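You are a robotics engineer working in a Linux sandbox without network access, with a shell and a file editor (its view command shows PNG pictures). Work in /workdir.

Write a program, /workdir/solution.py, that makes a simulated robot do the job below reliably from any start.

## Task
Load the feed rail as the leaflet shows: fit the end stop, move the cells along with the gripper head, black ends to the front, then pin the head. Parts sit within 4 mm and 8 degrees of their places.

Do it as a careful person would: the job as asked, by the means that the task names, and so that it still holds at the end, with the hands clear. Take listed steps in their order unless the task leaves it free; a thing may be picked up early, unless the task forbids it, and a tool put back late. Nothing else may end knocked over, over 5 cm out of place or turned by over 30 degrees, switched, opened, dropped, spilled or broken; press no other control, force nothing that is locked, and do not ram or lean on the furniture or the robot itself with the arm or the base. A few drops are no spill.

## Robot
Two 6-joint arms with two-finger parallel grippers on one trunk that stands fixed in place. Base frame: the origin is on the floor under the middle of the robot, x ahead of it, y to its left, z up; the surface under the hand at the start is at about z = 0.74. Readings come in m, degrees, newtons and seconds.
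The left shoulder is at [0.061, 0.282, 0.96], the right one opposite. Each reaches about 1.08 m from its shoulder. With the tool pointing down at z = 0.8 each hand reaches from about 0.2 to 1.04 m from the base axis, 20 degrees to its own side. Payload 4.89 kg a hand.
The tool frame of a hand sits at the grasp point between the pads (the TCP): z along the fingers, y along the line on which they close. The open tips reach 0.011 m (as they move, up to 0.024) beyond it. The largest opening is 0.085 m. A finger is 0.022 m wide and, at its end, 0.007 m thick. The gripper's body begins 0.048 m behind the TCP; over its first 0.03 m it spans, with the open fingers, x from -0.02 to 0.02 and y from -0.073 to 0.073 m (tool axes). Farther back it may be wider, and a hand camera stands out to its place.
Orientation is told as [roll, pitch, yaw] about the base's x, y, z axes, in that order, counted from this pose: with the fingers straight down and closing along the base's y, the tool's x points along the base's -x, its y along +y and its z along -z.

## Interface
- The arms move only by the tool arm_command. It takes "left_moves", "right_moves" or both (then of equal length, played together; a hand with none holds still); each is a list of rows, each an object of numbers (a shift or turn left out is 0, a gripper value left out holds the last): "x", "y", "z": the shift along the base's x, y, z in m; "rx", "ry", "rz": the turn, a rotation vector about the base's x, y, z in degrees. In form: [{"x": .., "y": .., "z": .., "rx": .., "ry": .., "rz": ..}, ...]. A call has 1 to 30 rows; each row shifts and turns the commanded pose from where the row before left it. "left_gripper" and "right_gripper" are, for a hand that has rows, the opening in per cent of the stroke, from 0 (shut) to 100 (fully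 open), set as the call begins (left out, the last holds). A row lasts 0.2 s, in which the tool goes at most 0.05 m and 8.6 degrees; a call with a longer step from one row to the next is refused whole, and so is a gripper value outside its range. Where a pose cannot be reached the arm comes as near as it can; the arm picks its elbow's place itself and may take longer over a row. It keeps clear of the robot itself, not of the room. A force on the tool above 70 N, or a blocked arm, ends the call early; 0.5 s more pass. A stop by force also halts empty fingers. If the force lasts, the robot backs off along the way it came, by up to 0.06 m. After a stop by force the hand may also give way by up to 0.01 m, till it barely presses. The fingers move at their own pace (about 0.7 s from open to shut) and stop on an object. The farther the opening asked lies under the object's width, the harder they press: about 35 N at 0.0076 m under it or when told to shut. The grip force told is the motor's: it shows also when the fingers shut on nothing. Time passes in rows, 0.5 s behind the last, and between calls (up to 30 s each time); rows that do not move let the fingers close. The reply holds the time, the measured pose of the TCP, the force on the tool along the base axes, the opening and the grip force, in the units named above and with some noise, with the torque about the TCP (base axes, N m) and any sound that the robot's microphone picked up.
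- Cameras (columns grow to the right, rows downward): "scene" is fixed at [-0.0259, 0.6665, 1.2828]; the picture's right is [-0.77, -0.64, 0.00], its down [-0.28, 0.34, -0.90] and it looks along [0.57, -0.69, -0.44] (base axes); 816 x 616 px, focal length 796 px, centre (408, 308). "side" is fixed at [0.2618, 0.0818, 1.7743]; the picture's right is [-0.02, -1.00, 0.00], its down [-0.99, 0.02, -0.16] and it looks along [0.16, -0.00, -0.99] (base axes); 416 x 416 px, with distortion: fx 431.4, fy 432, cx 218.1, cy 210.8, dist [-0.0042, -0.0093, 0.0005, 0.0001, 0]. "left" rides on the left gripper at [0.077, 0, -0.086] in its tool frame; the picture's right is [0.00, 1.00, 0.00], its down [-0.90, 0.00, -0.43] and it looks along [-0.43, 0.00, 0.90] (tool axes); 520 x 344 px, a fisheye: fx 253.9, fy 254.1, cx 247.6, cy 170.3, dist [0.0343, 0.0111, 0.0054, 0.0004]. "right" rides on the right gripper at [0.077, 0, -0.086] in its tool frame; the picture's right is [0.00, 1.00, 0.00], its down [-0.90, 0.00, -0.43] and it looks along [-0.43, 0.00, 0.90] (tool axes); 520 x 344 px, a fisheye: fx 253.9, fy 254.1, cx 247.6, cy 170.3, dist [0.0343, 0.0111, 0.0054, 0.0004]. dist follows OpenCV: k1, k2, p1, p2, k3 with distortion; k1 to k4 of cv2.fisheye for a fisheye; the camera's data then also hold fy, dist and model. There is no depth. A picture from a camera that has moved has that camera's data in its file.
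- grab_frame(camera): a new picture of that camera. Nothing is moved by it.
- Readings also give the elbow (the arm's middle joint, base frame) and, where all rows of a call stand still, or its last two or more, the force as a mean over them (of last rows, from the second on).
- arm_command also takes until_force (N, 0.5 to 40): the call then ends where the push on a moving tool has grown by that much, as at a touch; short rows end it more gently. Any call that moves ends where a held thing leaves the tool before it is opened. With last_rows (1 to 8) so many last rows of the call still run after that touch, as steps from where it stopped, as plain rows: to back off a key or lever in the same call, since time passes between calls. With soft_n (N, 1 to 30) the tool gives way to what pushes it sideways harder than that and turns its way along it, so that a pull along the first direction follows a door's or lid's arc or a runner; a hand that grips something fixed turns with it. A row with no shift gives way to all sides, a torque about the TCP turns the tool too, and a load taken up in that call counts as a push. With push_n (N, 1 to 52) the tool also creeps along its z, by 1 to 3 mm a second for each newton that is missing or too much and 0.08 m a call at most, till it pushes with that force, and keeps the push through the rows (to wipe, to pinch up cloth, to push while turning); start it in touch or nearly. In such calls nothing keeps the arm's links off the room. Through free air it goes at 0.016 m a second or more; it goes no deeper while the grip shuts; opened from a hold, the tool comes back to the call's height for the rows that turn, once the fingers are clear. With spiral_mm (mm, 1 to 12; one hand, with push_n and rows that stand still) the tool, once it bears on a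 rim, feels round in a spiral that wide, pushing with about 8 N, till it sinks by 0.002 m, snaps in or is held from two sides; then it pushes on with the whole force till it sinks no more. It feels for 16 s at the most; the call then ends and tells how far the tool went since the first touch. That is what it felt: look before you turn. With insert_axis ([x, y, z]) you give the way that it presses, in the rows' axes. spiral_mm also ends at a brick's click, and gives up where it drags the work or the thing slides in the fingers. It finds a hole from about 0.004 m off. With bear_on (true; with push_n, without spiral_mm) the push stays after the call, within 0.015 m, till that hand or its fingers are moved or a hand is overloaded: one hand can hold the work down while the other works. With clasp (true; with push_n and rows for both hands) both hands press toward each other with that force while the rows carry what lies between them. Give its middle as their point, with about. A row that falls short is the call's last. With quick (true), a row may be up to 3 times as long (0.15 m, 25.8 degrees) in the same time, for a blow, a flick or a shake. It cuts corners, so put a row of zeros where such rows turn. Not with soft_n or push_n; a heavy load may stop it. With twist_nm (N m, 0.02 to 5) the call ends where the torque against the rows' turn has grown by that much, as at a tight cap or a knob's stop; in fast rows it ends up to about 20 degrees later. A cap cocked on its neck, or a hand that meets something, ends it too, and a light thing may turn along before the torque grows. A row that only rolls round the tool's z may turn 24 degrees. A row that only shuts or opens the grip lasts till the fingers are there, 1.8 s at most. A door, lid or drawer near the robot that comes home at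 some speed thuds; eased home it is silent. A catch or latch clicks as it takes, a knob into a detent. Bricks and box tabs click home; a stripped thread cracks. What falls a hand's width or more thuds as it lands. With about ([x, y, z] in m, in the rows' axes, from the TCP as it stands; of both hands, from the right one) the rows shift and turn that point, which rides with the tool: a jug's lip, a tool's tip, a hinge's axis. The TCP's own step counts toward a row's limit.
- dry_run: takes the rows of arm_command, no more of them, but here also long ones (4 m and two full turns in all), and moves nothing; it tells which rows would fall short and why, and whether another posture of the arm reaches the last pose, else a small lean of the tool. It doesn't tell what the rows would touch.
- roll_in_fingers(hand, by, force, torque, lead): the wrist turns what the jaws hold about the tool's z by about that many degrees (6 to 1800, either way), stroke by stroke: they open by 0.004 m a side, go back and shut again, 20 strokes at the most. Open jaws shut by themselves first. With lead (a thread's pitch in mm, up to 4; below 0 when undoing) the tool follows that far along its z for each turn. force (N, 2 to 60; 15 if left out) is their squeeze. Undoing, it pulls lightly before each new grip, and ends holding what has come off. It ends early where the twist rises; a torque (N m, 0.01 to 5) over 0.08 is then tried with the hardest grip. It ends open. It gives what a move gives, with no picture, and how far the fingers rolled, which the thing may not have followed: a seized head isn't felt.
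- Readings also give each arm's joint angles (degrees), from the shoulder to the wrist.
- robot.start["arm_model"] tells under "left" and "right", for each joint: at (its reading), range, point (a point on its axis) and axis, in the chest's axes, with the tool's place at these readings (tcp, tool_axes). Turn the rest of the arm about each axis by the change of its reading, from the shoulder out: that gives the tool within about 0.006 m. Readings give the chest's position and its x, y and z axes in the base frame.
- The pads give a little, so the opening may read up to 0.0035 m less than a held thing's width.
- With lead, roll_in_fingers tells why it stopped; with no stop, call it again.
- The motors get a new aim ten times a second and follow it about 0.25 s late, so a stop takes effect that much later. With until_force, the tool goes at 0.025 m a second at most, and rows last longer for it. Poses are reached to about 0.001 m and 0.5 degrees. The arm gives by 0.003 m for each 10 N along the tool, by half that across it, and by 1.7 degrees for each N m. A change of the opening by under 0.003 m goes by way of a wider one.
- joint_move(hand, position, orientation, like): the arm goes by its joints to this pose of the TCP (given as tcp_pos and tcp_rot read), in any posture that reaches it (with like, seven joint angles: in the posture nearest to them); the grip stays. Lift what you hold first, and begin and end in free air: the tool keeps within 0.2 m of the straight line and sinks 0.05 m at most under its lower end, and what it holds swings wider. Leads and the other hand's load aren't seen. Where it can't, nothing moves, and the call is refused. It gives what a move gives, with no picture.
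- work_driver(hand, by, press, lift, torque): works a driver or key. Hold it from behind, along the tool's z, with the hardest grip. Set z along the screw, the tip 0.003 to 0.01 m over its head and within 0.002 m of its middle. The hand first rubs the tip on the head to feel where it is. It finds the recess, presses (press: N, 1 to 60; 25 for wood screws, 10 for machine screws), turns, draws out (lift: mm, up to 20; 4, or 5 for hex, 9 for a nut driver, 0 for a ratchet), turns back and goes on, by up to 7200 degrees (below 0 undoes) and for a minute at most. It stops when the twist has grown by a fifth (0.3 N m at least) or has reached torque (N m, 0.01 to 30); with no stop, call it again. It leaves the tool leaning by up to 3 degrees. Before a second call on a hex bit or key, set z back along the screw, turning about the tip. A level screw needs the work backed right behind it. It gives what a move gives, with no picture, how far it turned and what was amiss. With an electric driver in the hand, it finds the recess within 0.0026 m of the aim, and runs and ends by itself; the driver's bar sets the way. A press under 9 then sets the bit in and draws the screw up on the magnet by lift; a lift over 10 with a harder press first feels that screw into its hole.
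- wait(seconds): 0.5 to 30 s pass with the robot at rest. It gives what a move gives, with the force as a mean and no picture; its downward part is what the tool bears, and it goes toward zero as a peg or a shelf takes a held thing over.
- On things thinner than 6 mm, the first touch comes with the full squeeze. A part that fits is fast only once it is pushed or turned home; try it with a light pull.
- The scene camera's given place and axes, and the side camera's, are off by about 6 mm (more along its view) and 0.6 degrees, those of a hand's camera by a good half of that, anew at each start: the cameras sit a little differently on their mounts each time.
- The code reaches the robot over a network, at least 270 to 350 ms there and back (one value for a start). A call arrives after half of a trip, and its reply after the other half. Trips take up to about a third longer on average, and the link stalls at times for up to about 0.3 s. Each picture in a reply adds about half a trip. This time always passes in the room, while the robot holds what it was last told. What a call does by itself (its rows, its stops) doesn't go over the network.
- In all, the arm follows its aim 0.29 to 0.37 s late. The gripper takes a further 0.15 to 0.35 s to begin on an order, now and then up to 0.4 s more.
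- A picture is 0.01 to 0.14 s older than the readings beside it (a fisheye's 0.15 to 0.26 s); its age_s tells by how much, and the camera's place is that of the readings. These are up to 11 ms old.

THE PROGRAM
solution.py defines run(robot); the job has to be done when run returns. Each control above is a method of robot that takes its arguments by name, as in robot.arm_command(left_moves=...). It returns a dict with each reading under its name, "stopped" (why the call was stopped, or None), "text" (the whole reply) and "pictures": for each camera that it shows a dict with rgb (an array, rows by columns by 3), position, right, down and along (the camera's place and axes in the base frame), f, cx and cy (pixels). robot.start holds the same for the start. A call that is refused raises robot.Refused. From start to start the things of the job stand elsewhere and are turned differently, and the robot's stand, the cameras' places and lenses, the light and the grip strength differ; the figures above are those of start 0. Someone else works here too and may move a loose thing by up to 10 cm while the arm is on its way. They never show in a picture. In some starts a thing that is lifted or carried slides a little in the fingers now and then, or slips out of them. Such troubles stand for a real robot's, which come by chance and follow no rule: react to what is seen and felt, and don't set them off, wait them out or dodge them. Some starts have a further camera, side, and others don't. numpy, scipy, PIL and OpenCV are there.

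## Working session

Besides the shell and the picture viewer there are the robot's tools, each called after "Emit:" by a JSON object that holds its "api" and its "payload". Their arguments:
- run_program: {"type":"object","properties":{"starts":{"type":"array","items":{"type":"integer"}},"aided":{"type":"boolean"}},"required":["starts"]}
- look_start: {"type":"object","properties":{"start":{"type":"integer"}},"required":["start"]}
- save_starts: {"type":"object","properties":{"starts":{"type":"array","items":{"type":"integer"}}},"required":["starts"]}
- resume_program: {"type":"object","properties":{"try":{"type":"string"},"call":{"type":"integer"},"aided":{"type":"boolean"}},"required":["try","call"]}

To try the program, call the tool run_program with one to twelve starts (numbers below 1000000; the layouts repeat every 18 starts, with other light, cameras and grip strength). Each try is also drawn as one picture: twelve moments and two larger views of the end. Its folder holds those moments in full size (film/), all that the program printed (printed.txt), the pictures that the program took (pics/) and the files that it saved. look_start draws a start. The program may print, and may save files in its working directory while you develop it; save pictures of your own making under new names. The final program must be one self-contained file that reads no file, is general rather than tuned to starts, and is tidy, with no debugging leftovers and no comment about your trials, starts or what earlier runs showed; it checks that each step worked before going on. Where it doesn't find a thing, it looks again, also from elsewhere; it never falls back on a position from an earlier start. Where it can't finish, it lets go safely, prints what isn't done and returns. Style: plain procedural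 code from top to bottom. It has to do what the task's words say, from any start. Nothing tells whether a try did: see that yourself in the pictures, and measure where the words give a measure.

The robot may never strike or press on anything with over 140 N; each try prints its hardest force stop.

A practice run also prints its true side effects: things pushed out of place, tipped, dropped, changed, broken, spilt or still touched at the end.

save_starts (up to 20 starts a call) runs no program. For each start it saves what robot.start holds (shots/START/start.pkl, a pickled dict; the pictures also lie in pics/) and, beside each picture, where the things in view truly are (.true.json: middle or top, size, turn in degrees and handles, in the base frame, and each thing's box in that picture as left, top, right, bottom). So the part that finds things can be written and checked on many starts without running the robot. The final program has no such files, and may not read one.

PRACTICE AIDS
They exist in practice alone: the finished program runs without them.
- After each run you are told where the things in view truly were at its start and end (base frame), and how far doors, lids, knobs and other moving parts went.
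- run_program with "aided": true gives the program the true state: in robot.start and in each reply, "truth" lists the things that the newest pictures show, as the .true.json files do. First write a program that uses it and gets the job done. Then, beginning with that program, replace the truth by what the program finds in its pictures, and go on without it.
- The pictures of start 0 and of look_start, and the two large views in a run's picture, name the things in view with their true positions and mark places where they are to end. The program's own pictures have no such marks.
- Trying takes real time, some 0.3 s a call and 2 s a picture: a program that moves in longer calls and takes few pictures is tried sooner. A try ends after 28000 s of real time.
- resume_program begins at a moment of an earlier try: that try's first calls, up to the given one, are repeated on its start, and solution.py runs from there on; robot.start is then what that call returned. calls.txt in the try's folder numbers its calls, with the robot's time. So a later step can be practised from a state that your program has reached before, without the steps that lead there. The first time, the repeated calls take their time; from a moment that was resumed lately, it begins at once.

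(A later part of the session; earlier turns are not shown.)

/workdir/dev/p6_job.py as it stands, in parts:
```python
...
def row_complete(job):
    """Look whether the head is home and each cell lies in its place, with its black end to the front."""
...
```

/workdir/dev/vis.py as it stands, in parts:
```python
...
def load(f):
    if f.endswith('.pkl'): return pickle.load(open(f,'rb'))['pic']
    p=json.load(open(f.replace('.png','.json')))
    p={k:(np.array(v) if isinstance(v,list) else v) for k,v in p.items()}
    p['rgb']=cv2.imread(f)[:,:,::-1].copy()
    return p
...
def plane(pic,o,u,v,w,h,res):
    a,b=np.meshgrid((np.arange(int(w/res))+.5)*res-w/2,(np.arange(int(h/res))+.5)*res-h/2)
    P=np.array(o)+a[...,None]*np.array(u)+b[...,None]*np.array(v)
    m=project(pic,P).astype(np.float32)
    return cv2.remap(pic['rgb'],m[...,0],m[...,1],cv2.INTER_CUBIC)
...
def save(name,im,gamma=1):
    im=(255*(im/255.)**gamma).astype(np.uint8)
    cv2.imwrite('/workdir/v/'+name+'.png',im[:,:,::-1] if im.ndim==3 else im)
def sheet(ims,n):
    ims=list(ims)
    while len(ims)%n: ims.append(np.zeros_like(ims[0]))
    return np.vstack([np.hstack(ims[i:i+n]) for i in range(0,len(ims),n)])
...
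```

Emit:
{"api": "run_program", "payload": {"starts": [1,2,4,5,6,7,8,9,10,11,12,16], "aided": true}}

```text
start 1: the program ran to its end; ended at 558 s after 234 calls; force stops 0; side effects: none; picture: runs/009_start1/film.png
truly, at the start (base frame, m): trial cell middle [0.425, 0.141, 0.756], turned -97.0 degrees; trial cell middle [0.41, 0.015, 0.756], turned -97.0 degrees; trial cell middle [0.401, -0.068, 0.756], turned -97.0 degrees; round lot divider middle [0.42, 0.099, 0.756], turned -97.0 degrees; trial cell middle [0.43, 0.182, 0.756], turned -97.0 degrees; trial cell middle [0.415, 0.057, 0.756], turned -97.0 degrees; trial cell middle [0.406, -0.026, 0.756], turned -97.0 degrees; end stop middle [0.443, -0.149, 0.766], turned -93.0 degrees; lock pin middle [0.441, -0.207, 0.773], turned -109.0 degrees; pin block middle [0.441, -0.207, 0.759], turned -109.0 degrees; sliding gripper head middle [0.605, 0.182, 0.828], slid to 0.0 (shut 0.0, open 0.149); grooved cell tray middle [0.415, 0.057, 0.744], turned -97.0 degrees; leaflet middle [0.861, 0.025, 0.873], turned -94.0 degrees
truly, at the end (base frame, m): trial cell middle [0.582, -0.108, 0.807], turned -90.0 degrees; trial cell middle [0.583, -0.087, 0.807], turned -90.0 degrees; trial cell middle [0.583, -0.13, 0.807], turned -90.0 degrees; round lot divider middle [0.583, -0.065, 0.807], turned -90.0 degrees; trial cell middle [0.582, -0.043, 0.807], turned -91.0 degrees; trial cell middle [0.582, 0.0, 0.807], turned 90.0 degrees; trial cell middle [0.582, -0.022, 0.807], turned 89.0 degrees; end stop middle [0.582, -0.153, 0.822], turned -90.0 degrees; lock pin middle [0.661, 0.035, 0.827], turned -109.0 degrees; pin block middle [0.441, -0.207, 0.759], turned -109.0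 degrees
truly, parts that move: sliding gripper head slides from 0 (shut) to 149 (open) mm: 0 at the start, 0 to 149.2 on the way, 149.2 at the end
The rail is loaded and the head is pinned.

start 2: the program ran to its end; ended at 578 s after 240 calls; force stops 0; side effects: none; picture: runs/009_start2/film.png
truly, at the start (base frame, m): trial cell middle [0.346, 0.212, 0.756], turned -90.0 degrees; trial cell middle [0.347, 0.086, 0.756], turned -90.0 degrees; trial cell middle [0.347, 0.002, 0.756], turned -90.0 degrees; round lot divider middle [0.346, 0.17, 0.756], turned -90.0 degrees; trial cell middle [0.346, 0.254, 0.756], turned -90.0 degrees; trial cell middle [0.346, 0.128, 0.756], turned -90.0 degrees; trial cell middle [0.347, 0.044, 0.756], turned -90.0 degrees; end stop middle [0.303, -0.08, 0.766], turned -74.0 degrees; lock pin middle [0.402, -0.237, 0.766], turned -24.0 degrees; sliding gripper head middle [0.505, 0.182, 0.828], slid to 0.0 (shut 0.0, open 0.149); leaflet middle [0.726, 0.06, 0.873], turned -91.0 degrees; grooved cell tray middle [0.346, 0.128, 0.744], turned -90.0 degrees; pin block middle [0.349, -0.208, 0.759], turned -90.0 degrees
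truly, at the end (base frame, m): trial cell middle [0.482, -0.129, 0.807], turned -90.0 degrees; trial cell middle [0.483, -0.108, 0.807], turned 90.0 degrees; trial cell middle [0.483, -0.086, 0.807], turned 90.0 degrees; round lot divider middle [0.483, -0.065, 0.807], turned -90.0 degrees; trial cell middle [0.482, -0.022, 0.807], turned 90.0 degrees; trial cell middle [0.483, -0.001, 0.807], turned 90.0 degrees; trial cell middle [0.483, -0.044, 0.807], turned 90.0 degrees; end stop middle [0.482, -0.153, 0.822], turned -90.0 degrees; lock pin middle [0.561, 0.035, 0.827], turned -25.0 degrees; pin block middle [0.349, -0.208, 0.759], turned -90.0 degrees
truly, parts that move: sliding gripper head slides from 0 (shut) to 149 (open) mm: 0 at the start, 0 to 149.2 on the way, 149 at the end
The rail is loaded and the head is pinned.

start 4: the program ran to its end; ended at 599 s after 253 calls; force stops 0; side effects: none; picture: runs/009_start4/film.png
truly, at the start (base frame, m): trial cell middle [0.406, 0.168, 0.756], turned -89.0 degrees; trial cell middle [0.407, 0.042, 0.756], turned -89.0 degrees; trial cell middle [0.408, -0.042, 0.756], turned -89.0 degrees; round lot divider middle [0.406, 0.126, 0.756], turned -89.0 degrees; trial cell middle [0.405, 0.21, 0.756], turned -89.0 degrees; trial cell middle [0.407, 0.084, 0.756], turned -89.0 degrees; trial cell middle [0.408, 0.0, 0.756], turned -89.0 degrees; end stop middle [0.557, -0.241, 0.766], turned -80.0 degrees; lock pin middle [0.443, -0.218, 0.773], turned -118.0 degrees; pin block middle [0.443, -0.218, 0.759], turned -118.0 degrees; sliding gripper head middle [0.605, 0.182, 0.828], slid to 0.0 (shut 0.0, open 0.149); leaflet middle [0.837, -0.084, 0.873], turned -82.0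 degrees
truly, at the end (base frame, m): trial cell middle [0.583, -0.108, 0.807], turned -90.0 degrees; trial cell middle [0.583, -0.087, 0.807], turned -90.0 degrees; trial cell middle [0.583, -0.129, 0.807], turned -90.0 degrees; round lot divider middle [0.582, -0.065, 0.807], turned -90.0 degrees; trial cell middle [0.583, -0.023, 0.807], turned 90.0 degrees; trial cell middle [0.582, -0.001, 0.807], turned 90.0 degrees; trial cell middle [0.583, -0.044, 0.807], turned -90.0 degrees; end stop middle [0.582, -0.153, 0.822], turned -90.0 degrees; lock pin middle [0.66, 0.035, 0.827], turned -121.0 degrees; pin block middle [0.443, -0.218, 0.759], turned -118.0 degrees
truly, parts that move: sliding gripper head slides from 0 (shut) to 149 (open) mm: 0 at the start, 0 to 149.2 on the way, 149.2 at the end
The rail is loaded and the head is pinned.

start 5: the program ran to its end; ended at 592 s after 258 calls; force stops 0; side effects: none; picture: runs/009_start5/film.png
truly, at the start (base frame, m): trial cell middle [0.373, 0.145, 0.756], turned -85.0 degrees; trial cell middle [0.384, 0.019, 0.756], turned -85.0 degrees; trial cell middle [0.391, -0.065, 0.756], turned -85.0 degrees; round lot divider middle [0.376, 0.103, 0.756], turned -85.0 degrees; trial cell middle [0.369, 0.186, 0.756], turned -85.0 degrees; trial cell middle [0.38, 0.061, 0.756], turned -85.0 degrees; trial cell middle [0.387, -0.023, 0.756], turned -85.0 degrees; end stop middle [0.401, -0.134, 0.766], turned -96.0 degrees; lock pin middle [0.321, -0.205, 0.766], turned 164.0 degrees; sliding gripper head middle [0.555, 0.132, 0.828], slid to 0.0 (shut 0.0, open 0.149); pin block middle [0.399, -0.258, 0.759], turned -90.0 degrees; grooved cell tray middle [0.38, 0.061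, 0.744], turned -85.0 degrees; leaflet middle [0.749, -0.14, 0.873], turned -92.0 degrees
truly, at the end (base frame, m): trial cell middle [0.533, -0.179, 0.807], turned -90.0 degrees; trial cell middle [0.533, -0.158, 0.807], turned 90.0 degrees; trial cell middle [0.533, -0.137, 0.807], turned 90.0 degrees; round lot divider middle [0.533, -0.115, 0.807], turned -90.0 degrees; trial cell middle [0.533, -0.094, 0.807], turned 90.0 degrees; trial cell middle [0.533, -0.073, 0.807], turned -90.0 degrees; trial cell middle [0.533, -0.05, 0.807], turned -90.0 degrees; end stop middle [0.532, -0.203, 0.822], turned -90.0 degrees; lock pin middle [0.61, -0.016, 0.827], turned 166.0 degrees; pin block middle [0.399, -0.258, 0.759], turned -90.0 degrees
truly, parts that move: sliding gripper head slides from 0 (shut) to 149 (open) mm: 0 at the start, 0 to 149.2 on the way, 149.2 at the end
The rail is loaded and the head is pinned.

start 6: the program ran to its end; ended at 969 s after 395 calls; force stops 0; side effects: none; picture: runs/009_start6/film.png
truly, at the start (base frame, m): trial cell middle [0.416, 0.116, 0.756], turned -90.0 degrees; trial cell middle [0.416, -0.01, 0.756], turned -90.0 degrees; trial cell middle [0.416, -0.094, 0.756], turned -90.0 degrees; round lot divider middle [0.416, 0.074, 0.756], turned -90.0 degrees; trial cell middle [0.416, 0.158, 0.756], turned -90.0 degrees; trial cell middle [0.416, 0.032, 0.756], turned -90.0 degrees; trial cell middle [0.416, -0.052, 0.756], turned -90.0 degrees; end stop middle [0.32, -0.131, 0.766], turned -69.0 degrees; lock pin middle [0.416, -0.273, 0.773], turned -85.0 degrees; sliding gripper head middle [0.555, 0.132, 0.828], slid to 0.0 (shut 0.0, open 0.149); pin block middle [0.416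, -0.273, 0.759], turned -85.0 degrees; grooved cell tray middle [0.416, 0.032, 0.744], turned -90.0 degrees; leaflet middle [0.793, -0.001, 0.873], turned -88.0 degrees
truly, at the end (base frame, m): trial cell middle [0.533, -0.179, 0.807], turned -90.0 degrees; trial cell middle [0.533, -0.136, 0.807], turned -90.0 degrees; trial cell middle [0.532, -0.158, 0.807], turned -90.0 degrees; round lot divider middle [0.533, -0.115, 0.807], turned -90.0 degrees; trial cell middle [0.532, -0.072, 0.807], turned 90.0 degrees; trial cell middle [0.533, -0.051, 0.807], turned 90.0 degrees; trial cell middle [0.533, -0.094, 0.807], turned -90.0 degrees; end stop middle [0.532, -0.202, 0.822], turned -90.0 degrees; lock pin middle [0.61, -0.015, 0.827], turned -79.0 degrees; pin block middle [0.415, -0.27, 0.759], turned -86.0 degrees
truly, parts that move: sliding gripper head slides from 0 (shut) to 149 (open) mm: 0 at the start, 0 to 149.2 on the way, 148.9 at the end
The rail is loaded and the head is pinned.

start 7: the program ran to its end; ended at 621 s after 249 calls; force stops 0; side effects: none; picture: runs/009_start7/film.png
truly, at the start (base frame, m): trial cell middle [0.452, 0.2, 0.756], turned -96.0 degrees; trial cell middle [0.438, 0.075, 0.756], turned -96.0 degrees; trial cell middle [0.429, -0.009, 0.756], turned -96.0 degrees; round lot divider middle [0.447, 0.158, 0.756], turned -96.0 degrees; trial cell middle [0.457, 0.242, 0.756], turned -96.0 degrees; trial cell middle [0.443, 0.117, 0.756], turned -96.0 degrees; trial cell middle [0.433, 0.033, 0.756], turned -96.0 degrees; end stop middle [0.434, -0.1, 0.766], turned -50.0 degrees; lock pin middle [0.494, -0.133, 0.766], turned 29.0 degrees; sliding gripper head middle [0.605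, 0.182, 0.828], slid to 0.0 (shut 0.0, open 0.149); pin block middle [0.449, -0.208, 0.759], turned -90.0 degrees; leaflet middle [0.825, 0.1, 0.873], turned -84.0 degrees; grooved cell tray middle [0.443, 0.117, 0.744], turned -96.0 degrees
truly, at the end (base frame, m): trial cell middle [0.583, -0.129, 0.807], turned -90.0 degrees; trial cell middle [0.583, -0.108, 0.807], turned 90.0 degrees; trial cell middle [0.583, -0.086, 0.807], turned 90.0 degrees; round lot divider middle [0.583, -0.065, 0.807], turned -90.0 degrees; trial cell middle [0.583, -0.043, 0.807], turned 90.0 degrees; trial cell middle [0.583, -0.022, 0.807], turned -90.0 degrees; trial cell middle [0.583, -0.001, 0.807], turned -90.0 degrees; end stop middle [0.582, -0.153, 0.822], turned -90.0 degrees; lock pin middle [0.66, 0.035, 0.827], turned 30.0 degrees; pin block middle [0.449, -0.208, 0.759], turned -90.0 degrees
truly, parts that move: sliding gripper head slides from 0 (shut) to 149 (open) mm: 0 at the start, 0 to 149.2 on the way, 149 at the end
The rail is loaded and the head is pinned.

start 8: the program ran to its end; ended at 533 s after 231 calls; force stops 0; side effects: none; picture: runs/009_start8/film.png
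truly, at the start (base frame, m): trial cell middle [0.337, 0.149, 0.756], turned -90.0 degrees; trial cell middle [0.336, 0.023, 0.756], turned -90.0 degrees; trial cell middle [0.336, -0.061, 0.756], turned -90.0 degrees; round lot divider middle [0.337, 0.107, 0.756], turned -90.0 degrees; trial cell middle [0.337, 0.191, 0.756], turned -90.0 degrees; trial cell middle [0.337, 0.065, 0.756], turned -90.0 degrees; trial cell middle [0.336, -0.019, 0.756], turned -90.0 degrees; end stop middle [0.338, -0.159, 0.766], turned -99.0 degrees; lock pin middle [0.385, -0.27, 0.773], turned -79.0 degrees; sliding gripper head middle [0.505, 0.182, 0.828], slid to 0.0 (shut 0.0, open 0.149); leaflet middle [0.733, 0.129, 0.873], turned -93.0 degrees; grooved cell tray middle [0.337, 0.065, 0.744], turned -90.0 degrees; pin block middle [0.385, -0.27, 0.759], turned -79.0 degrees
truly, at the end (base frame, m): trial cell middle [0.483, -0.13, 0.807], turned -90.0 degrees; trial cell middle [0.482, -0.108, 0.807], turned -90.0 degrees; trial cell middle [0.483, -0.087, 0.807], turned 90.0 degrees; round lot divider middle [0.483, -0.066, 0.807], turned 90.0 degrees; trial cell middle [0.483, -0.044, 0.807], turned 90.0 degrees; trial cell middle [0.483, -0.023, 0.807], turned -90.0 degrees; trial cell middle [0.483, -0.002, 0.807], turned -90.0 degrees; end stop middle [0.482, -0.153, 0.822], turned -90.0 degrees; lock pin middle [0.56, 0.034, 0.827], turned -79.0 degrees; pin block middle [0.385, -0.27, 0.759], turned -79.0 degrees
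truly, parts that move: sliding gripper head slides from 0 (shut) to 149 (open) mm: 0 at the start, 0 to 149.2 on the way, 149.2 at the end
The rail is loaded and the head is pinned.

start 9: the program ran to its end; ended at 549 s after 240 calls; force stops 0; side effects: none; picture: runs/009_start9/film.png
truly, at the start (base frame, m): trial cell middle [0.362, 0.159, 0.756], turned -85.0 degrees; trial cell middle [0.372, 0.033, 0.756], turned -85.0 degrees; trial cell middle [0.379, -0.051, 0.756], turned -85.0 degrees; round lot divider middle [0.365, 0.117, 0.756], turned -85.0 degrees; trial cell middle [0.358, 0.201, 0.756], turned -85.0 degrees; trial cell middle [0.368, 0.075, 0.756], turned -85.0 degrees; trial cell middle [0.375, -0.009, 0.756], turned -85.0 degrees; end stop middle [0.387, -0.136, 0.766], turned 157.0 degrees; lock pin middle [0.445, -0.235, 0.773], turned -58.0 degrees; sliding gripper head middle [0.555, 0.182, 0.828], slid to 0.0 (shut 0.0, open 0.149); pin block middle [0.445, -0.235, 0.759], turned -58.0 degrees; leaflet middle [0.804, -0.082, 0.873], turned -95.0 degrees; grooved cell tray middle [0.368, 0.075, 0.744], turned -85.0 degrees
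truly, at the end (base frame, m): trial cell middle [0.533, -0.129, 0.807], turned -90.0 degrees; trial cell middle [0.533, -0.108, 0.807], turned 90.0 degrees; trial cell middle [0.532, -0.086, 0.807], turned 90.0 degrees; round lot divider middle [0.533, -0.065, 0.807], turned -90.0 degrees; trial cell middle [0.533, -0.044, 0.807], turned 90.0 degrees; trial cell middle [0.533, -0.022, 0.807], turned -90.0 degrees; trial cell middle [0.533, -0.001, 0.807], turned -90.0 degrees; end stop middle [0.532, -0.153, 0.822], turned 90.0 degrees; lock pin middle [0.61, 0.034, 0.827], turned -57.0 degrees; pin block middle [0.444, -0.235, 0.759], turned -58.0 degrees
truly, parts that move: sliding gripper head slides from 0 (shut) to 149 (open) mm: 0 at the start, 0 to 149.2 on the way, 149.2 at the end
The rail is loaded and the head is pinned.

start 10: the program ran to its end; ended at 584 s after 249 calls; force stops 0; side effects: none; picture: runs/009_start10/film.png
truly, at the start (base frame, m): trial cell middle [0.356, 0.217, 0.756], turned -98.0 degrees; trial cell middle [0.338, 0.092, 0.756], turned -98.0 degrees; trial cell middle [0.326, 0.009, 0.756], turned -98.0 degrees; round lot divider middle [0.35, 0.175, 0.756], turned -98.0 degrees; trial cell middle [0.362, 0.259, 0.756], turned -98.0 degrees; trial cell middle [0.344, 0.134, 0.756], turned -98.0 degrees; trial cell middle [0.332, 0.051, 0.756], turned -98.0 degrees; end stop middle [0.312, -0.066, 0.766], turned -84.0 degrees; lock pin middle [0.399, -0.279, 0.773], turned -107.0 degrees; sliding gripper head middle [0.505, 0.182, 0.828], slid to 0.0 (shut 0.0, open 0.149); pin block middle [0.399, -0.279, 0.759], turned -107.0 degrees; leaflet middle [0.727, 0.107, 0.873], turned -75.0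 degrees
truly, at the end (base frame, m): trial cell middle [0.482, -0.13, 0.807], turned -90.0 degrees; trial cell middle [0.482, -0.108, 0.807], turned 90.0 degrees; trial cell middle [0.483, -0.087, 0.807], turned 90.0 degrees; round lot divider middle [0.483, -0.066, 0.807], turned -90.0 degrees; trial cell middle [0.483, -0.045, 0.807], turned -90.0 degrees; trial cell middle [0.483, -0.002, 0.807], turned 90.0 degrees; trial cell middle [0.483, -0.023, 0.807], turned 90.0 degrees; end stop middle [0.482, -0.153, 0.822], turned -90.0 degrees; lock pin middle [0.56, 0.035, 0.827], turned -104.0 degrees; pin block middle [0.399, -0.279, 0.759], turned -107.0 degrees
truly, parts that move: sliding gripper head slides from 0 (shut) to 149 (open) mm: 0 at the start, 0 to 149.2 on the way, 149.2 at the end
The rail is loaded and the head is pinned.

start 11: the program ran to its end; ended at 544 s after 231 calls; force stops 0; side effects: none; picture: runs/009_start11/film.png
truly, at the start (base frame, m): trial cell middle [0.433, 0.16, 0.756], turned -94.0 degrees; trial cell middle [0.425, 0.034, 0.756], turned -94.0 degrees; trial cell middle [0.419, -0.05, 0.756], turned -94.0 degrees; round lot divider middle [0.43, 0.118, 0.756], turned -94.0 degrees; trial cell middle [0.436, 0.202, 0.756], turned -94.0 degrees; trial cell middle [0.427, 0.076, 0.756], turned -94.0 degrees; trial cell middle [0.422, -0.008, 0.756], turned -94.0 degrees; end stop middle [0.436, -0.16, 0.766], turned -76.0 degrees; lock pin middle [0.454, -0.237, 0.773], turned -72.0 degrees; sliding gripper head middle [0.605, 0.182, 0.828], slid to 0.0 (shut 0.0, open 0.149); pin block middle [0.454, -0.237, 0.759], turned -72.0 degrees; leaflet middle [0.84, -0.029, 0.873], turned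 -84.0 degrees; grooved cell tray middle [0.427, 0.076, 0.744], turned -94.0 degrees
truly, at the end (base frame, m): trial cell middle [0.583, -0.129, 0.807], turned -90.0 degrees; trial cell middle [0.583, -0.108, 0.807], turned 90.0 degrees; trial cell middle [0.583, -0.086, 0.807], turned 90.0 degrees; round lot divider middle [0.583, -0.065, 0.807], turned -90.0 degrees; trial cell middle [0.583, -0.043, 0.807], turned 90.0 degrees; trial cell middle [0.583, -0.021, 0.807], turned -90.0 degrees; trial cell middle [0.583, 0.0, 0.807], turned -90.0 degrees; end stop middle [0.582, -0.153, 0.822], turned -89.0 degrees; lock pin middle [0.66, 0.035, 0.827], turned -74.0 degrees; pin block middle [0.454, -0.237, 0.759], turned -72.0 degrees
truly, parts that move: sliding gripper head slides from 0 (shut) to 149 (open) mm: 0 at the start, 0 to 149.2 on the way, 149.1 at the end
The rail is loaded and the head is pinned.

start 12: the program ran to its end; ended at 594 s after 246 calls; force stops 0; side effects: none; picture: runs/009_start12/film.png
truly, at the start (base frame, m): trial cell middle [0.337, 0.064, 0.756], turned -75.0 degrees; trial cell middle [0.37, -0.058, 0.756], turned -75.0 degrees; trial cell middle [0.392, -0.139, 0.756], turned -75.0 degrees; round lot divider middle [0.348, 0.023, 0.756], turned -75.0 degrees; trial cell middle [0.326, 0.104, 0.756], turned -75.0 degrees; trial cell middle [0.359, -0.018, 0.756], turned -75.0 degrees; trial cell middle [0.381, -0.099, 0.756], turned -75.0 degrees; end stop middle [0.396, -0.232, 0.766], turned -179.0 degrees; lock pin middle [0.306, -0.229, 0.773], turned -125.0 degrees; sliding gripper head middle [0.555, 0.082, 0.828], slid to 0.0 (shut 0.0, open 0.149); leaflet middle [0.777,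 -0.048, 0.873], turned -87.0 degrees
truly, at the end (base frame, m): trial cell middle [0.532, -0.229, 0.807], turned -91.0 degrees; trial cell middle [0.533, -0.186, 0.807], turned -90.0 degrees; trial cell middle [0.533, -0.207, 0.807], turned -90.0 degrees; round lot divider middle [0.533, -0.165, 0.807], turned -90.0 degrees; trial cell middle [0.532, -0.144, 0.807], turned -90.0 degrees; trial cell middle [0.533, -0.122, 0.807], turned -90.0 degrees; trial cell middle [0.532, -0.101, 0.807], turned -90.0 degrees; end stop middle [0.532, -0.253, 0.822], turned 90.0 degrees; lock pin middle [0.61, -0.066, 0.827], turned -124.0 degrees; pin block middle [0.306, -0.229, 0.759], turned -125.0 degrees
truly, parts that move: sliding gripper head slides from 0 (shut) to 149 (open) mm: 0 at the start, 0 to 149.2 on the way, 149.2 at the end
The rail is loaded and the head is pinned.

start 16: the program ran to its end; ended at 562 s after 244 calls; force stops 0; side effects: none; picture: runs/009_start16/film.png
truly, at the start (base frame, m): trial cell middle [0.64, 0.159, 0.756], turned -105.0 degrees; trial cell middle [0.607, 0.037, 0.756], turned -105.0 degrees; trial cell middle [0.585, -0.044, 0.756], turned -105.0 degrees; round lot divider middle [0.629, 0.118, 0.756], turned -105.0 degrees; trial cell middle [0.651, 0.199, 0.756], turned -105.0 degrees; trial cell middle [0.618, 0.078, 0.756], turned -105.0 degrees; trial cell middle [0.596, -0.003, 0.756], turned -105.0 degrees; end stop middle [0.628, -0.168, 0.766], turned -80.0 degrees; lock pin middle [0.749, -0.285, 0.773], turned -60.0 degrees; sliding gripper head middle [0.805, 0.182, 0.828], slid to 0.0 (shut 0.0, open 0.149); pin block middle [0.749, -0.285, 0.759], turned -60.0 degrees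; grooved cell tray middle [0.618, 0.078, 0.744], turned -105.0 degrees
truly, at the end (base frame, m): trial cell middle [0.783, -0.087, 0.807], turned 90.0 degrees; trial cell middle [0.782, -0.108, 0.807], turned 90.0 degrees; trial cell middle [0.781, -0.129, 0.807], turned -90.0 degrees; round lot divider middle [0.783, -0.065, 0.807], turned -90.0 degrees; trial cell middle [0.782, -0.023, 0.807], turned 90.0 degrees; trial cell middle [0.783, -0.044, 0.807], turned 90.0 degrees; trial cell middle [0.782, -0.001, 0.807], turned -90.0 degrees; end stop middle [0.782, -0.153, 0.822], turned -90.0 degrees; lock pin middle [0.861, 0.035, 0.827], turned -59.0 degrees
truly, parts that move: sliding gripper head slides from 0 (shut) to 149 (open) mm: 0 at the start, 0 to 149.2 on the way, 149 at the end
The rail is loaded and the head is pinned.
```

```bash
cd /workdir/runs; for d in 008_start3 009_start*; do echo "== $d"; grep -n -E "!!|False|None|\[\]\)$" $d/log.txt | grep -v -E "stroke_head \(True|row_complete \(True|find_slide \(np" | cut -c1-200; done
```

```text
== 008_start3
138:[56] seated (np.False_, 'lock pin', [0.7, -0.7, 29.0], [0.013, 0.0, 1.0])
141:[57] seated (np.False_, 'lock pin', [0.4, 0.2, 28.3], [-0.001, -0.01, 1.0])
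144:[58] seated (np.False_, 'lock pin', [1.4, 0.3, 28.3], [0.008, -0.001, 1.0])
147:[59] seated (np.False_, 'lock pin', [1.4, 0.0, -3.1], [-0.029, -0.017, 0.999])
150:[60] seated (np.False_, 'lock pin', [2.3, 0.7, -4.0], [-0.02, -0.005, 1.0])
153:[61] seated (np.False_, 'lock pin', [-4.7, -1.4, 29.6], [0.011, 0.015, 1.0])
156:[62] seated (np.False_, 'lock pin', [1.6, 0.2, 32.0], [-0.089, 0.01, 0.996])
== 009_start1
11:[15] seated (np.False_, 'end stop', [0.3, 0.0, 11.0], [0.002, -0.004, 1.0])
== 009_start10
138:[56] seated (np.False_, 'lock pin', [-0.8, -0.0, 6.0], [-0.131, 0.005, 0.991])
141:[57] seated (np.False_, 'lock pin', [1.2, 1.1, 20.8], [0.012, -0.008, 1.0])
144:[58] seated (np.False_, 'lock pin', [1.0, 0.5, 19.5], [0.006, -0.005, 1.0])
147:[59] seated (np.False_, 'lock pin', [0.3, 0.2, 13.8], [0.02, 0.007, 1.0])
150:[60] seated (np.False_, 'lock pin', [-0.0, 0.2, 13.1], [0.004, -0.006, 1.0])
== 009_start11
== 009_start12
138:[56] seated (np.False_, 'lock pin', [4.5, 0.5, -7.7], [0.201, -0.003, 0.98])
141:[57] seated (np.False_, 'lock pin', [-3.7, -0.1, 15.4], [-0.022, -0.002, 1.0])
144:[58] seated (np.False_, 'lock pin', [1.0, 0.3, 27.9], [-0.008, 0.012, 1.0])
147:[59] seated (np.False_, 'lock pin', [-2.3, 0.1, 9.6], [-0.023, -0.006, 1.0])
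150:[60] seated (np.False_, 'lock pin', [-1.4, 0.6, 10.6], [-0.029, -0.001, 1.0])
== 009_start16
88:[40] seated (np.False_, 'orange cell', [3.6, 0.0, 1.0], [-0.997, 0.009, 0.076])
91:[41] seated (np.False_, 'orange cell', [-2.8, -0.8, 8.2], [-0.998, -0.008, -0.065])
94:[42] seated (np.False_, 'orange cell', [0.9, 0.9, 5.0], [-1.0, 0.002, -0.015])
== 009_start2
138:[56] seated (np.False_, 'lock pin', [7.7, -0.4, -2.8], [-0.196, 0.0, 0.981])
141:[57] seated (np.False_, 'lock pin', [-5.3, 0.6, 46.4], [0.12, -0.016, 0.993])
144:[58] seated (np.False_, 'lock pin', [0.7, 0.9, 19.1], [0.017, 0.002, 1.0])
== 009_start4
11:[15] seated (np.False_, 'end stop', [0.0, -0.5, 11.0], [0.009, -0.013, 1.0])
43:[26] seated (np.False_, 'white cell', [1.2, 0.2, 7.9], [-1.0, -0.008, -0.002])
144:[58] seated (np.False_, 'lock pin', [2.8, 0.2, -3.4], [-0.025, -0.007, 1.0])
147:[59] seated (np.False_, 'lock pin', [0.6, -0.5, -9.9], [0.428, -0.002, 0.904])
150:[60] seated (np.False_, 'lock pin', [-4.0, 0.2, 25.1], [-0.42, 0.009, 0.907])
153:[61] seated (np.False_, 'lock pin', [1.3, -0.3, -5.1], [0.222, -0.003, 0.975])
156:[62] seated (np.False_, 'lock pin', [-5.7, 1.6, 28.6], [-0.346, 0.009, 0.938])
== 009_start5
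11:[15] seated (np.False_, 'end stop', [-0.3, -0.5, 14.3], [-0.023, -0.004, 1.0])
14:[16] seated (np.False_, 'end stop', [1.4, -0.2, 12.0], [0.037, -0.006, 0.999])
17:[17] seated (np.False_, 'end stop', [1.0, 0.3, 13.1], [-0.003, 0.005, 1.0])
147:[59] seated (np.False_, 'lock pin', [4.9, -0.0, -5.1], [-0.018, -0.004, 1.0])
150:[60] seated (np.False_, 'lock pin', [-5.5, 0.2, 31.2], [0.026, 0.003, 1.0])
153:[61] seated (np.False_, 'lock pin', [5.7, 0.4, -5.4], [-0.017, -0.015, 1.0])
156:[62] seated (np.False_, 'lock pin', [-7.2, 0.7, 30.9], [0.022, 0.014, 1.0])
159:[63] seated (np.False_, 'lock pin', [0.2, 0.9, 9.4], [-0.005, -0.011, 1.0])
162:[64] seated (np.False_, 'lock pin', [2.2, -0.2, -2.8], [-0.022, -0.018, 1.0])
== 009_start6
11:[15] seated (np.False_, 'end stop', [-0.4, 0.2, 11.9], [-0.001, -0.01, 1.0])
59:[31] seated (np.False_, 'white cell', [8.3, -0.4, -2.0], [0.999, 0.001, -0.043])
62:[32] seated (np.False_, 'white cell', [8.9, -0.6, 13.3], [0.999, 0.003, -0.048])
65:[33] seated (np.False_, 'white cell', [2.0, -0.4, 11.8], [-1.0, -0.0, -0.001])
68:[34] seated (np.False_, 'white cell', [8.4, 0.0, -2.5], [0.999, 0.001, -0.05])
71:[35] seated (np.False_, 'white cell', [8.7, 0.7, 13.3], [0.999, 0.003, -0.05])
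74:[36] seated (np.False_, 'white cell', [8.0, -2.2, -4.0], [0.997, -0.001, -0.083])
77:[37] seated (np.False_, 'white cell', [10.7, -2.8, 13.9], [0.997, 0.005, -0.075])
80:[38] seated (np.False_, 'white cell', [7.8, -2.0, -5.6], [0.994, 0.01, -0.107])
83:[39] seated (np.False_, 'white cell', [9.1, 1.4, 15.3], [0.994, -0.006, -0.108])
86:[40] seated (np.False_, 'white cell', [8.5, -2.8, -2.2], [0.999, 0.001, -0.052])
87:[40] insert (False, ['white cell'])
89:[40] put_back (None, ['white cell'])
90:[43] seen_seated (False, ['white cell'])
181:[73] seated (np.False_, 'lock pin', [2.3, -0.5, -7.3], [0.388, -0.016, 0.922])
184:[74] seated (np.False_, 'lock pin', [-5.5, 0.5, 28.5], [-0.392, 0.021, 0.92])
187:[75] seated (np.False_, 'lock pin', [6.5, -0.4, -5.5], [-0.009, -0.016, 1.0])
190:[76] seated (np.False_, 'lock pin', [-7.2, -0.2, 31.1], [0.044, 0.006, 0.999])
193:[77] seated (np.False_, 'lock pin', [8.9, 0.2, -4.2], [-0.197, -0.001, 0.98])
196:[78] seated (np.False_, 'lock pin', [-7.4, -1.3, 44.4], [0.167, 0.008, 0.986])
199:[79] seated (np.False_, 'lock pin', [1.0, 0.3, 6.9], [0.013, -0.004, 1.0])
202:[80] seated (np.False_, 'lock pin', [-3.3, -0.9, 31.2], [0.063, 0.008, 0.998])
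205:[81] seated (np.False_, 'lock pin', [0.4, 1.6, 11.7], [-0.007, 0.001, 1.0])
208:[82] seated (np.False_, 'lock pin', [-0.6, -3.2, 32.6], [-0.028, 0.006, 1.0])
209:[82] insert (False, ['lock pin'])
211:[82] put_back (None, ['lock pin'])
212:[85] seen_seated (False, ['lock pin'])
221:[89] seated (np.False_, 'lock pin', [7.8, -0.3, -2.7], [-0.203, -0.009, 0.979])
224:[90] seated (np.False_, 'lock pin', [-7.1, 0.1, 45.2], [0.171, -0.0, 0.985])
227:[91] seated (np.False_, 'lock pin', [0.8, 0.3, 8.1], [-0.128, -0.001, 0.992])
230:[92] seated (np.False_, 'lock pin', [-1.9, -0.5, 32.6], [0.14, -0.0, 0.99])
233:[93] seated (np.False_, 'lock pin', [0.8, 1.4, 11.8], [-0.01, -0.008, 1.0])
236:[94] seated (np.False_, 'lock pin', [8.2, -0.5, -3.1], [-0.197, -0.017, 0.98])
239:[95] seated (np.False_, 'lock pin', [-3.3, 1.2, 37.9], [0.052, 0.027, 0.998])
242:[96] seated (np.False_, 'lock pin', [-1.8, 0.1, 35.8], [0.025, 0.019, 1.0])
245:[97] seated (np.False_, 'lock pin', [0.3, 4.0, 33.2], [0.092, -0.028, 0.995])
248:[98] seated (np.False_, 'lock pin', [0.6, -0.6, 11.6], [-0.0, -0.018, 1.0])
249:[98] insert (False, ['lock pin'])
251:[98] put_back (None, ['lock pin'])
252:[101] seen_seated (False, ['lock pin'])
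261:[105] seated (np.False_, 'lock pin', [8.1, -0.4, -3.3], [-0.192, -0.008, 0.981])
264:[106] seated (np.False_, 'lock pin', [-6.8, -0.8, 44.3], [0.198, -0.013, 0.98])
267:[107] seated (np.False_, 'lock pin', [0.8, 0.4, 5.2], [0.007, -0.011, 1.0])
== 009_start7
104:[45] seated (np.False_, 'orange cell', [2.9, -0.3, -7.7], [-0.896, 0.002, -0.444])
106:[46] see_held (None, None)
107:[46] seated (np.False_, 'orange cell', [1.5, -0.3, 6.4], [-1.0, -0.001, -0.002])
109:[47] see_held (None, None)
110:[47] seated (np.False_, 'orange cell', [1.8, -0.2, 6.7], [-1.0, 0.0, 0.002])
112:[48] see_held (None, None)
147:[59] seated (np.False_, 'lock pin', [4.0, -0.4, -8.6], [0.196, -0.013, 0.98])
150:[60] seated (np.False_, 'lock pin', [-3.4, 0.3, 14.3], [-0.028, 0.001, 1.0])
153:[61] seated (np.False_, 'lock pin', [-1.4, 0.9, 29.9], [-0.197, -0.012, 0.98])
== 009_start8
== 009_start9
11:[15] seated (np.False_, 'end stop', [-0.9, -0.9, 11.4], [0.001, 0.006, 1.0])
14:[16] seated (np.False_, 'end stop', [-0.9, -0.2, 12.0], [0.0, 0.008, 1.0])
17:[17] seated (np.False_, 'end stop', [2.6, -0.0, 13.8], [0.007, -0.011, 1.0])
```

```bash
cd /workdir/dev; cat > sh3.py <<'E'
from util import *
import sys
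from vis import plane
ims=[]
for d in sys.argv[2:]:
    f=sorted(glob.glob(f'../runs/{d}/*row_complete.pkl'))
    if not f: continue
    D=pickle.load(open(f[0],'rb')); O=D['rail'][0]
    im=plane(D['pic'],O+[0,-0.06,0.074],[0,-1,0],[-1,0,0],0.24,0.12,0.0006)
    im=(255*(im/255.)**0.7).astype(np.uint8); cv2.putText(im,d,(4,14),0,0.45,(0,255,0),1); ims.append(im)
save('a',sheet(ims,int(sys.argv[1])))
E
python sh3.py 3 $(cd ../runs; ls -d 008_* 009_*)
```

```text
(no output)
```

View /workdir/v/a.png

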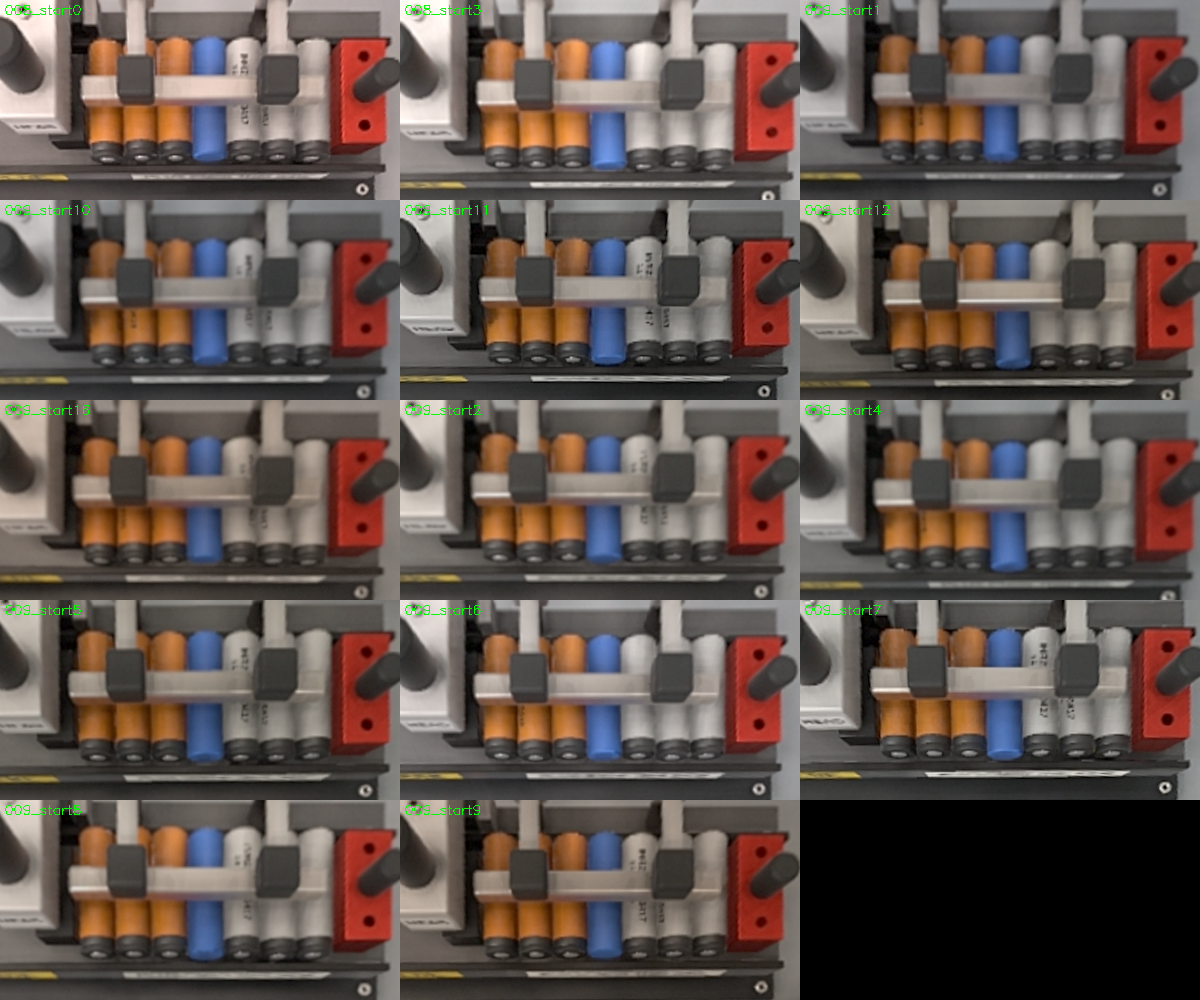

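```bash
cd /workdir/runs; sed -n 50,92p 009_start6/log.txt | cut -c1-220; echo; sed -n 96,118p 009_start7/log.txt | cut -c1-220; echo; sed -n 82,98p 009_start16/log.txt | cut -c1-220
```

```text
[27] stroke_head (True, [])
[28] loose_parts ('white cell', [(([406.6, -10.4, 757.2], [-1.0, 0.0, -0.01]), 0.92, 'true [0.416, -0.01, 0.756] -90.0 90 err [-9.4, -0.4, 1.2]')])
[29] loose_parts ('white cell', [(([420.0, -10.5, 753.3], [0.99, 0.0, -0.12]), 0.86, 'true [0.416, -0.01, 0.756] -90.0 90 err [4.0, -0.5, -2.7]')])
[29] approach ('left', ([422.0, -10.5, 769.2], [0, 7, 0]))
   guarded 220.8 free [0.2, -0.3, -0.0] [0.8, 0.2, -0.4] gap 35.2
[29] pick (True, 21.2, 30.3)
[30] see_held (([-4.5, 0.0, -15.4], [0.99, -0.0, 0.11]), 'true [0.536, 0.037, 0.841] 90.0 83 err [0.7, -0.1, -0.3]')
   guarded 242.2 touch [-0.4, -0.3, 2.9] [0.0, 0.7, -0.2] gap 21.2
[31] see_held (([-12.3, 0.2, -18.3], [-0.99, 0.0, -0.16]), 'true [0.532, 0.035, 0.807] 90.0 90 err [8.5, -0.5, -2.4]')
[31] seated (np.False_, 'white cell', [8.3, -0.4, -2.0], [0.999, 0.001, -0.043])
   guarded 251.5 touch [-0.3, -0.1, 14.9] [0.3, -0.8, 0.8] gap 21.2
[32] see_held (([-4.0, -0.3, -15.5], [0.99, 0.0, 0.12]), 'true [0.541, 0.035, 0.82] -90.0 92 err [0.1, -0.7, -0.1]')
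[32] seated (np.False_, 'white cell', [8.9, -0.6, 13.3], [0.999, 0.003, -0.048])
   guarded 260.4 touch [-0.3, 0.2, 15.0] [0.6, -0.2, 0.8] gap 21.2
[33] see_held (([-4.3, 0.3, -15.7], [0.99, -0.0, 0.12]), 'true [0.534, 0.035, 0.819] 90.0 90 err [0.2, -0.5, -0.5]')
[33] seated (np.False_, 'white cell', [2.0, -0.4, 11.8], [-1.0, -0.0, -0.001])
   guarded 266.2 touch [0.9, 0.0, 2.6] [1.2, -0.2, 1.4] gap 21.2
[34] see_held (([-12.2, 0.3, -18.8], [-0.99, 0.0, -0.17]), 'true [0.532, 0.035, 0.807] 90.0 90 err [8.6, -0.1, -2.8]')
[34] seated (np.False_, 'white cell', [8.4, 0.0, -2.5], [0.999, 0.001, -0.05])
   guarded 275.4 touch [-0.5, -0.3, 14.6] [-0.7, -0.7, 1.0] gap 21.2
[35] see_held (([-4.0, 0.0, -15.6], [0.99, 0.0, 0.12]), 'true [0.541, 0.035, 0.82] -90.0 93 err [-0.1, 0.6, -0.0]')
[35] seated (np.False_, 'white cell', [8.7, 0.7, 13.3], [0.999, 0.003, -0.05])
   guarded 285.8 touch [0.4, -0.6, 2.8] [0.3, 0.2, -0.1] gap 21.2
[36] see_held (([-10.7, 0.4, -20.2], [-0.98, 0.0, -0.2]), 'true [0.533, 0.033, 0.807] 90.0 90 err [7.2, -0.3, -4.3]')
[36] seated (np.False_, 'white cell', [8.0, -2.2, -4.0], [0.997, -0.001, -0.083])
   guarded 295.4 touch [-0.6, -2.0, 14.0] [-0.2, 0.0, 1.9] gap 21.2
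[37] see_held (([-3.4, -0.4, -15.7], [0.99, 0.0, 0.12]), 'true [0.542, 0.032, 0.821] -90.0 94 err [0.9, 0.1, -0.4]')
[37] seated (np.False_, 'white cell', [10.7, -2.8, 13.9], [0.997, 0.005, -0.075])
   guarded 305.8 touch [2.9, -1.7, 2.5] [-0.6, 0.2, 0.6] gap 21.2
[38] see_held (([-9.7, -0.1, -21.6], [-0.97, -0.01, -0.23]), 'true [0.533, 0.033, 0.807] 90.0 90 err [7.0, -0.1, -5.9]')
[38] seated (np.False_, 'white cell', [7.8, -2.0, -5.6], [0.994, 0.01, -0.107])
   guarded 315.3 touch [1.3, -0.9, 13.8] [0.4, -0.6, 0.3] gap 21.2
[39] see_held (([-3.7, -0.4, -15.5], [0.99, -0.0, 0.12]), 'true [0.541, 0.037, 0.822] -90.0 96 err [0.3, -0.7, -0.1]')
[39] seated (np.False_, 'white cell', [9.1, 1.4, 15.3], [0.994, -0.006, -0.108])
   guarded 325.8 touch [-0.8, 0.7, 2.6] [0.1, -0.3, 0.5] gap 21.2
[40] see_held (([-12.1, 0.4, -18.4], [-0.98, -0.0, -0.18]), 'true [0.532, 0.032, 0.807] 90.0 90 err [8.7, 0.1, -2.6]')
[40] seated (np.False_, 'white cell', [8.5, -2.8, -2.2], [0.999, 0.001, -0.052])
[40] insert (False, ['white cell'])
   guarded 339.9 touch [0.1, -0.7, 4.7] [0.4, 0.5, -0.1] gap 21.2
[40] put_back (None, ['white cell'])
[43] seen_seated (False, ['white cell'])
[44] loose_parts ('white cell', [(([406.5, -11.1, 756.9], [-1.0, -0.0, -0.03]), 0.93, 'true [0.416, -0.011, 0.756] -90.0 90 err [-9.5, -0.1, 0.9]')])
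[45] loose_parts ('white cell', [(([416.9, -10.8, 755.8], [1.0, 0.0, -0.04]), 0.82, 'true [0.416, -0.011, 0.756] -90.0 90 err [0.9, 0.2, -0.2]')])

[42] loose_parts ('orange cell', [(([434.4, 118.2, 754.0], [-0.99, 0.11, 0.01]), 0.93, 'true [0.443, 0.117, 0.756] -96.0 90 err [-8.6, 1.2, -2.0]'), (([433.7, 33.1, 752.8], [-0.99, 0.11, 0.01]), 0.92, 'true [0.433, 0.033
[43] loose_parts ('orange cell', [(([434.1, 31.6, 753.1], [-0.99, 0.13, 0.02]), 0.92, 'true [0.433, 0.033, 0.756] -96.0 90 err [1.1, -1.4, -2.9]'), (([446.6, 116.2, 753.0], [0.99, -0.11, -0.08]), 0.81, 'true [0.443, 0.11
[43] approach ('left', ([446.6, 116.2, 769.0], [0, 0, -6]))
   guarded 407.1 free [1.2, -0.1, 0.1] [0.5, 0.3, -0.3] gap 35.1
[43] pick (True, 21.1, 41.5)
[44] see_held (([-4.6, 0.5, -13.8], [1.0, -0.0, -0.0]), 'true [0.587, 0.086, 0.841] 90.0 90 err [-0.4, -0.2, -0.4]')
   guarded 424.6 touch [0.1, -0.2, 10.0] [-2.5, -0.1, -1.9] gap 21.1
[45] see_held (([-7.0, 0.6, -28.5], [0.89, -0.0, -0.45]), 'true [0.584, 0.085, 0.814] 90.0 90 err [1.3, -0.4, -15.2]')
[45] seated (np.False_, 'orange cell', [2.9, -0.3, -7.7], [-0.896, 0.002, -0.444])
   guarded 434.1 touch [1.0, -0.4, 9.4] [-1.3, 0.0, -0.5] gap 21.1
[46] see_held (None, None)
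[46] seated (np.False_, 'orange cell', [1.5, -0.3, 6.4], [-1.0, -0.001, -0.002])
   guarded 442.9 touch [0.1, -0.2, 9.7] [-2.9, -0.5, -0.3] gap 21.1
[47] see_held (None, None)
[47] seated (np.False_, 'orange cell', [1.8, -0.2, 6.7], [-1.0, 0.0, 0.002])
   guarded 451.4 touch [0.1, 0.6, 4.9] [-2.0, -0.6, 0.4] gap 21.1
[48] see_held (None, None)
[48] seated (np.True_, 'orange cell', [-0.7, 0.6, 1.9], [-1.0, -0.001, -0.002])
[48] insert (True, ['orange cell'])
[49] seated (np.True_, 'orange cell', [2.0, 2.2, -1.3], [-1.0, 0.001, 0.009])
[49] seen_seated (True, ['orange cell'])
[49] fit_in (True, ['orange cell'])
   guarded 471.4 free [-0.4, 1.4, 0.5] [0.1, -0.5, -0.1] gap 40.0

[38] approach ('left', ([618.2, 77.5, 771.4], [0, 0, -15]))
   guarded 336.3 free [-0.9, -1.0, 0.9] [-0.8, 0.8, -0.4] gap 34.7
[38] pick (True, 20.8, 29.2)
[39] see_held (([0.8, 0.2, -16.1], [1.0, 0.0, -0.01]), 'true [0.781, 0.085, 0.84] 90.0 90 err [-1.0, 0.3, -0.3]')
   guarded 353.8 touch [0.8, -0.1, 3.5] [-0.2, -0.2, 1.0] gap 20.8
[40] see_held (([-1.4, 0.1, -15.6], [1.0, -0.01, 0.07]), 'true [0.783, 0.085, 0.807] 90.0 90 err [2.0, 0.1, 0.4]')
[40] seated (np.False_, 'orange cell', [3.6, 0.0, 1.0], [-0.997, 0.009, 0.076])
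   guarded 361.5 touch [-1.1, -0.4, 12.6] [0.4, -0.4, 0.4] gap 20.8
[41] see_held (([0.9, 0.5, -16.8], [1.0, 0.0, 0.01]), 'true [0.779, 0.085, 0.815] 91.0 94 err [-0.4, -0.7, -0.3]')
[41] seated (np.False_, 'orange cell', [-2.8, -0.8, 8.2], [-0.998, -0.008, -0.065])
   guarded 366.7 touch [-0.6, 0.4, 8.1] [-3.7, -0.4, -0.5] gap 20.8
[42] see_held (([1.2, 0.0, -16.9], [1.0, -0.0, -0.01]), 'true [0.783, 0.086, 0.812] 90.0 90 err [-0.7, -0.0, -0.5]')
[42] seated (np.False_, 'orange cell', [0.9, 0.9, 5.0], [-1.0, 0.002, -0.015])
   guarded 372.5 touch [1.2, -0.5, 2.8] [-0.5, 0.1, 1.0] gap 20.8
[43] see_held (([-0.3, 0.1, -16.4], [1.0, -0.0, 0.04]), 'true [0.783, 0.085, 0.807] 90.0 90 err [0.4, -0.5, -0.2]')
[43] seated (np.True_, 'orange cell', [2.0, -0.6, 0.3], [-0.999, 0.003, 0.037])
[43] insert (True, ['orange cell'])
```

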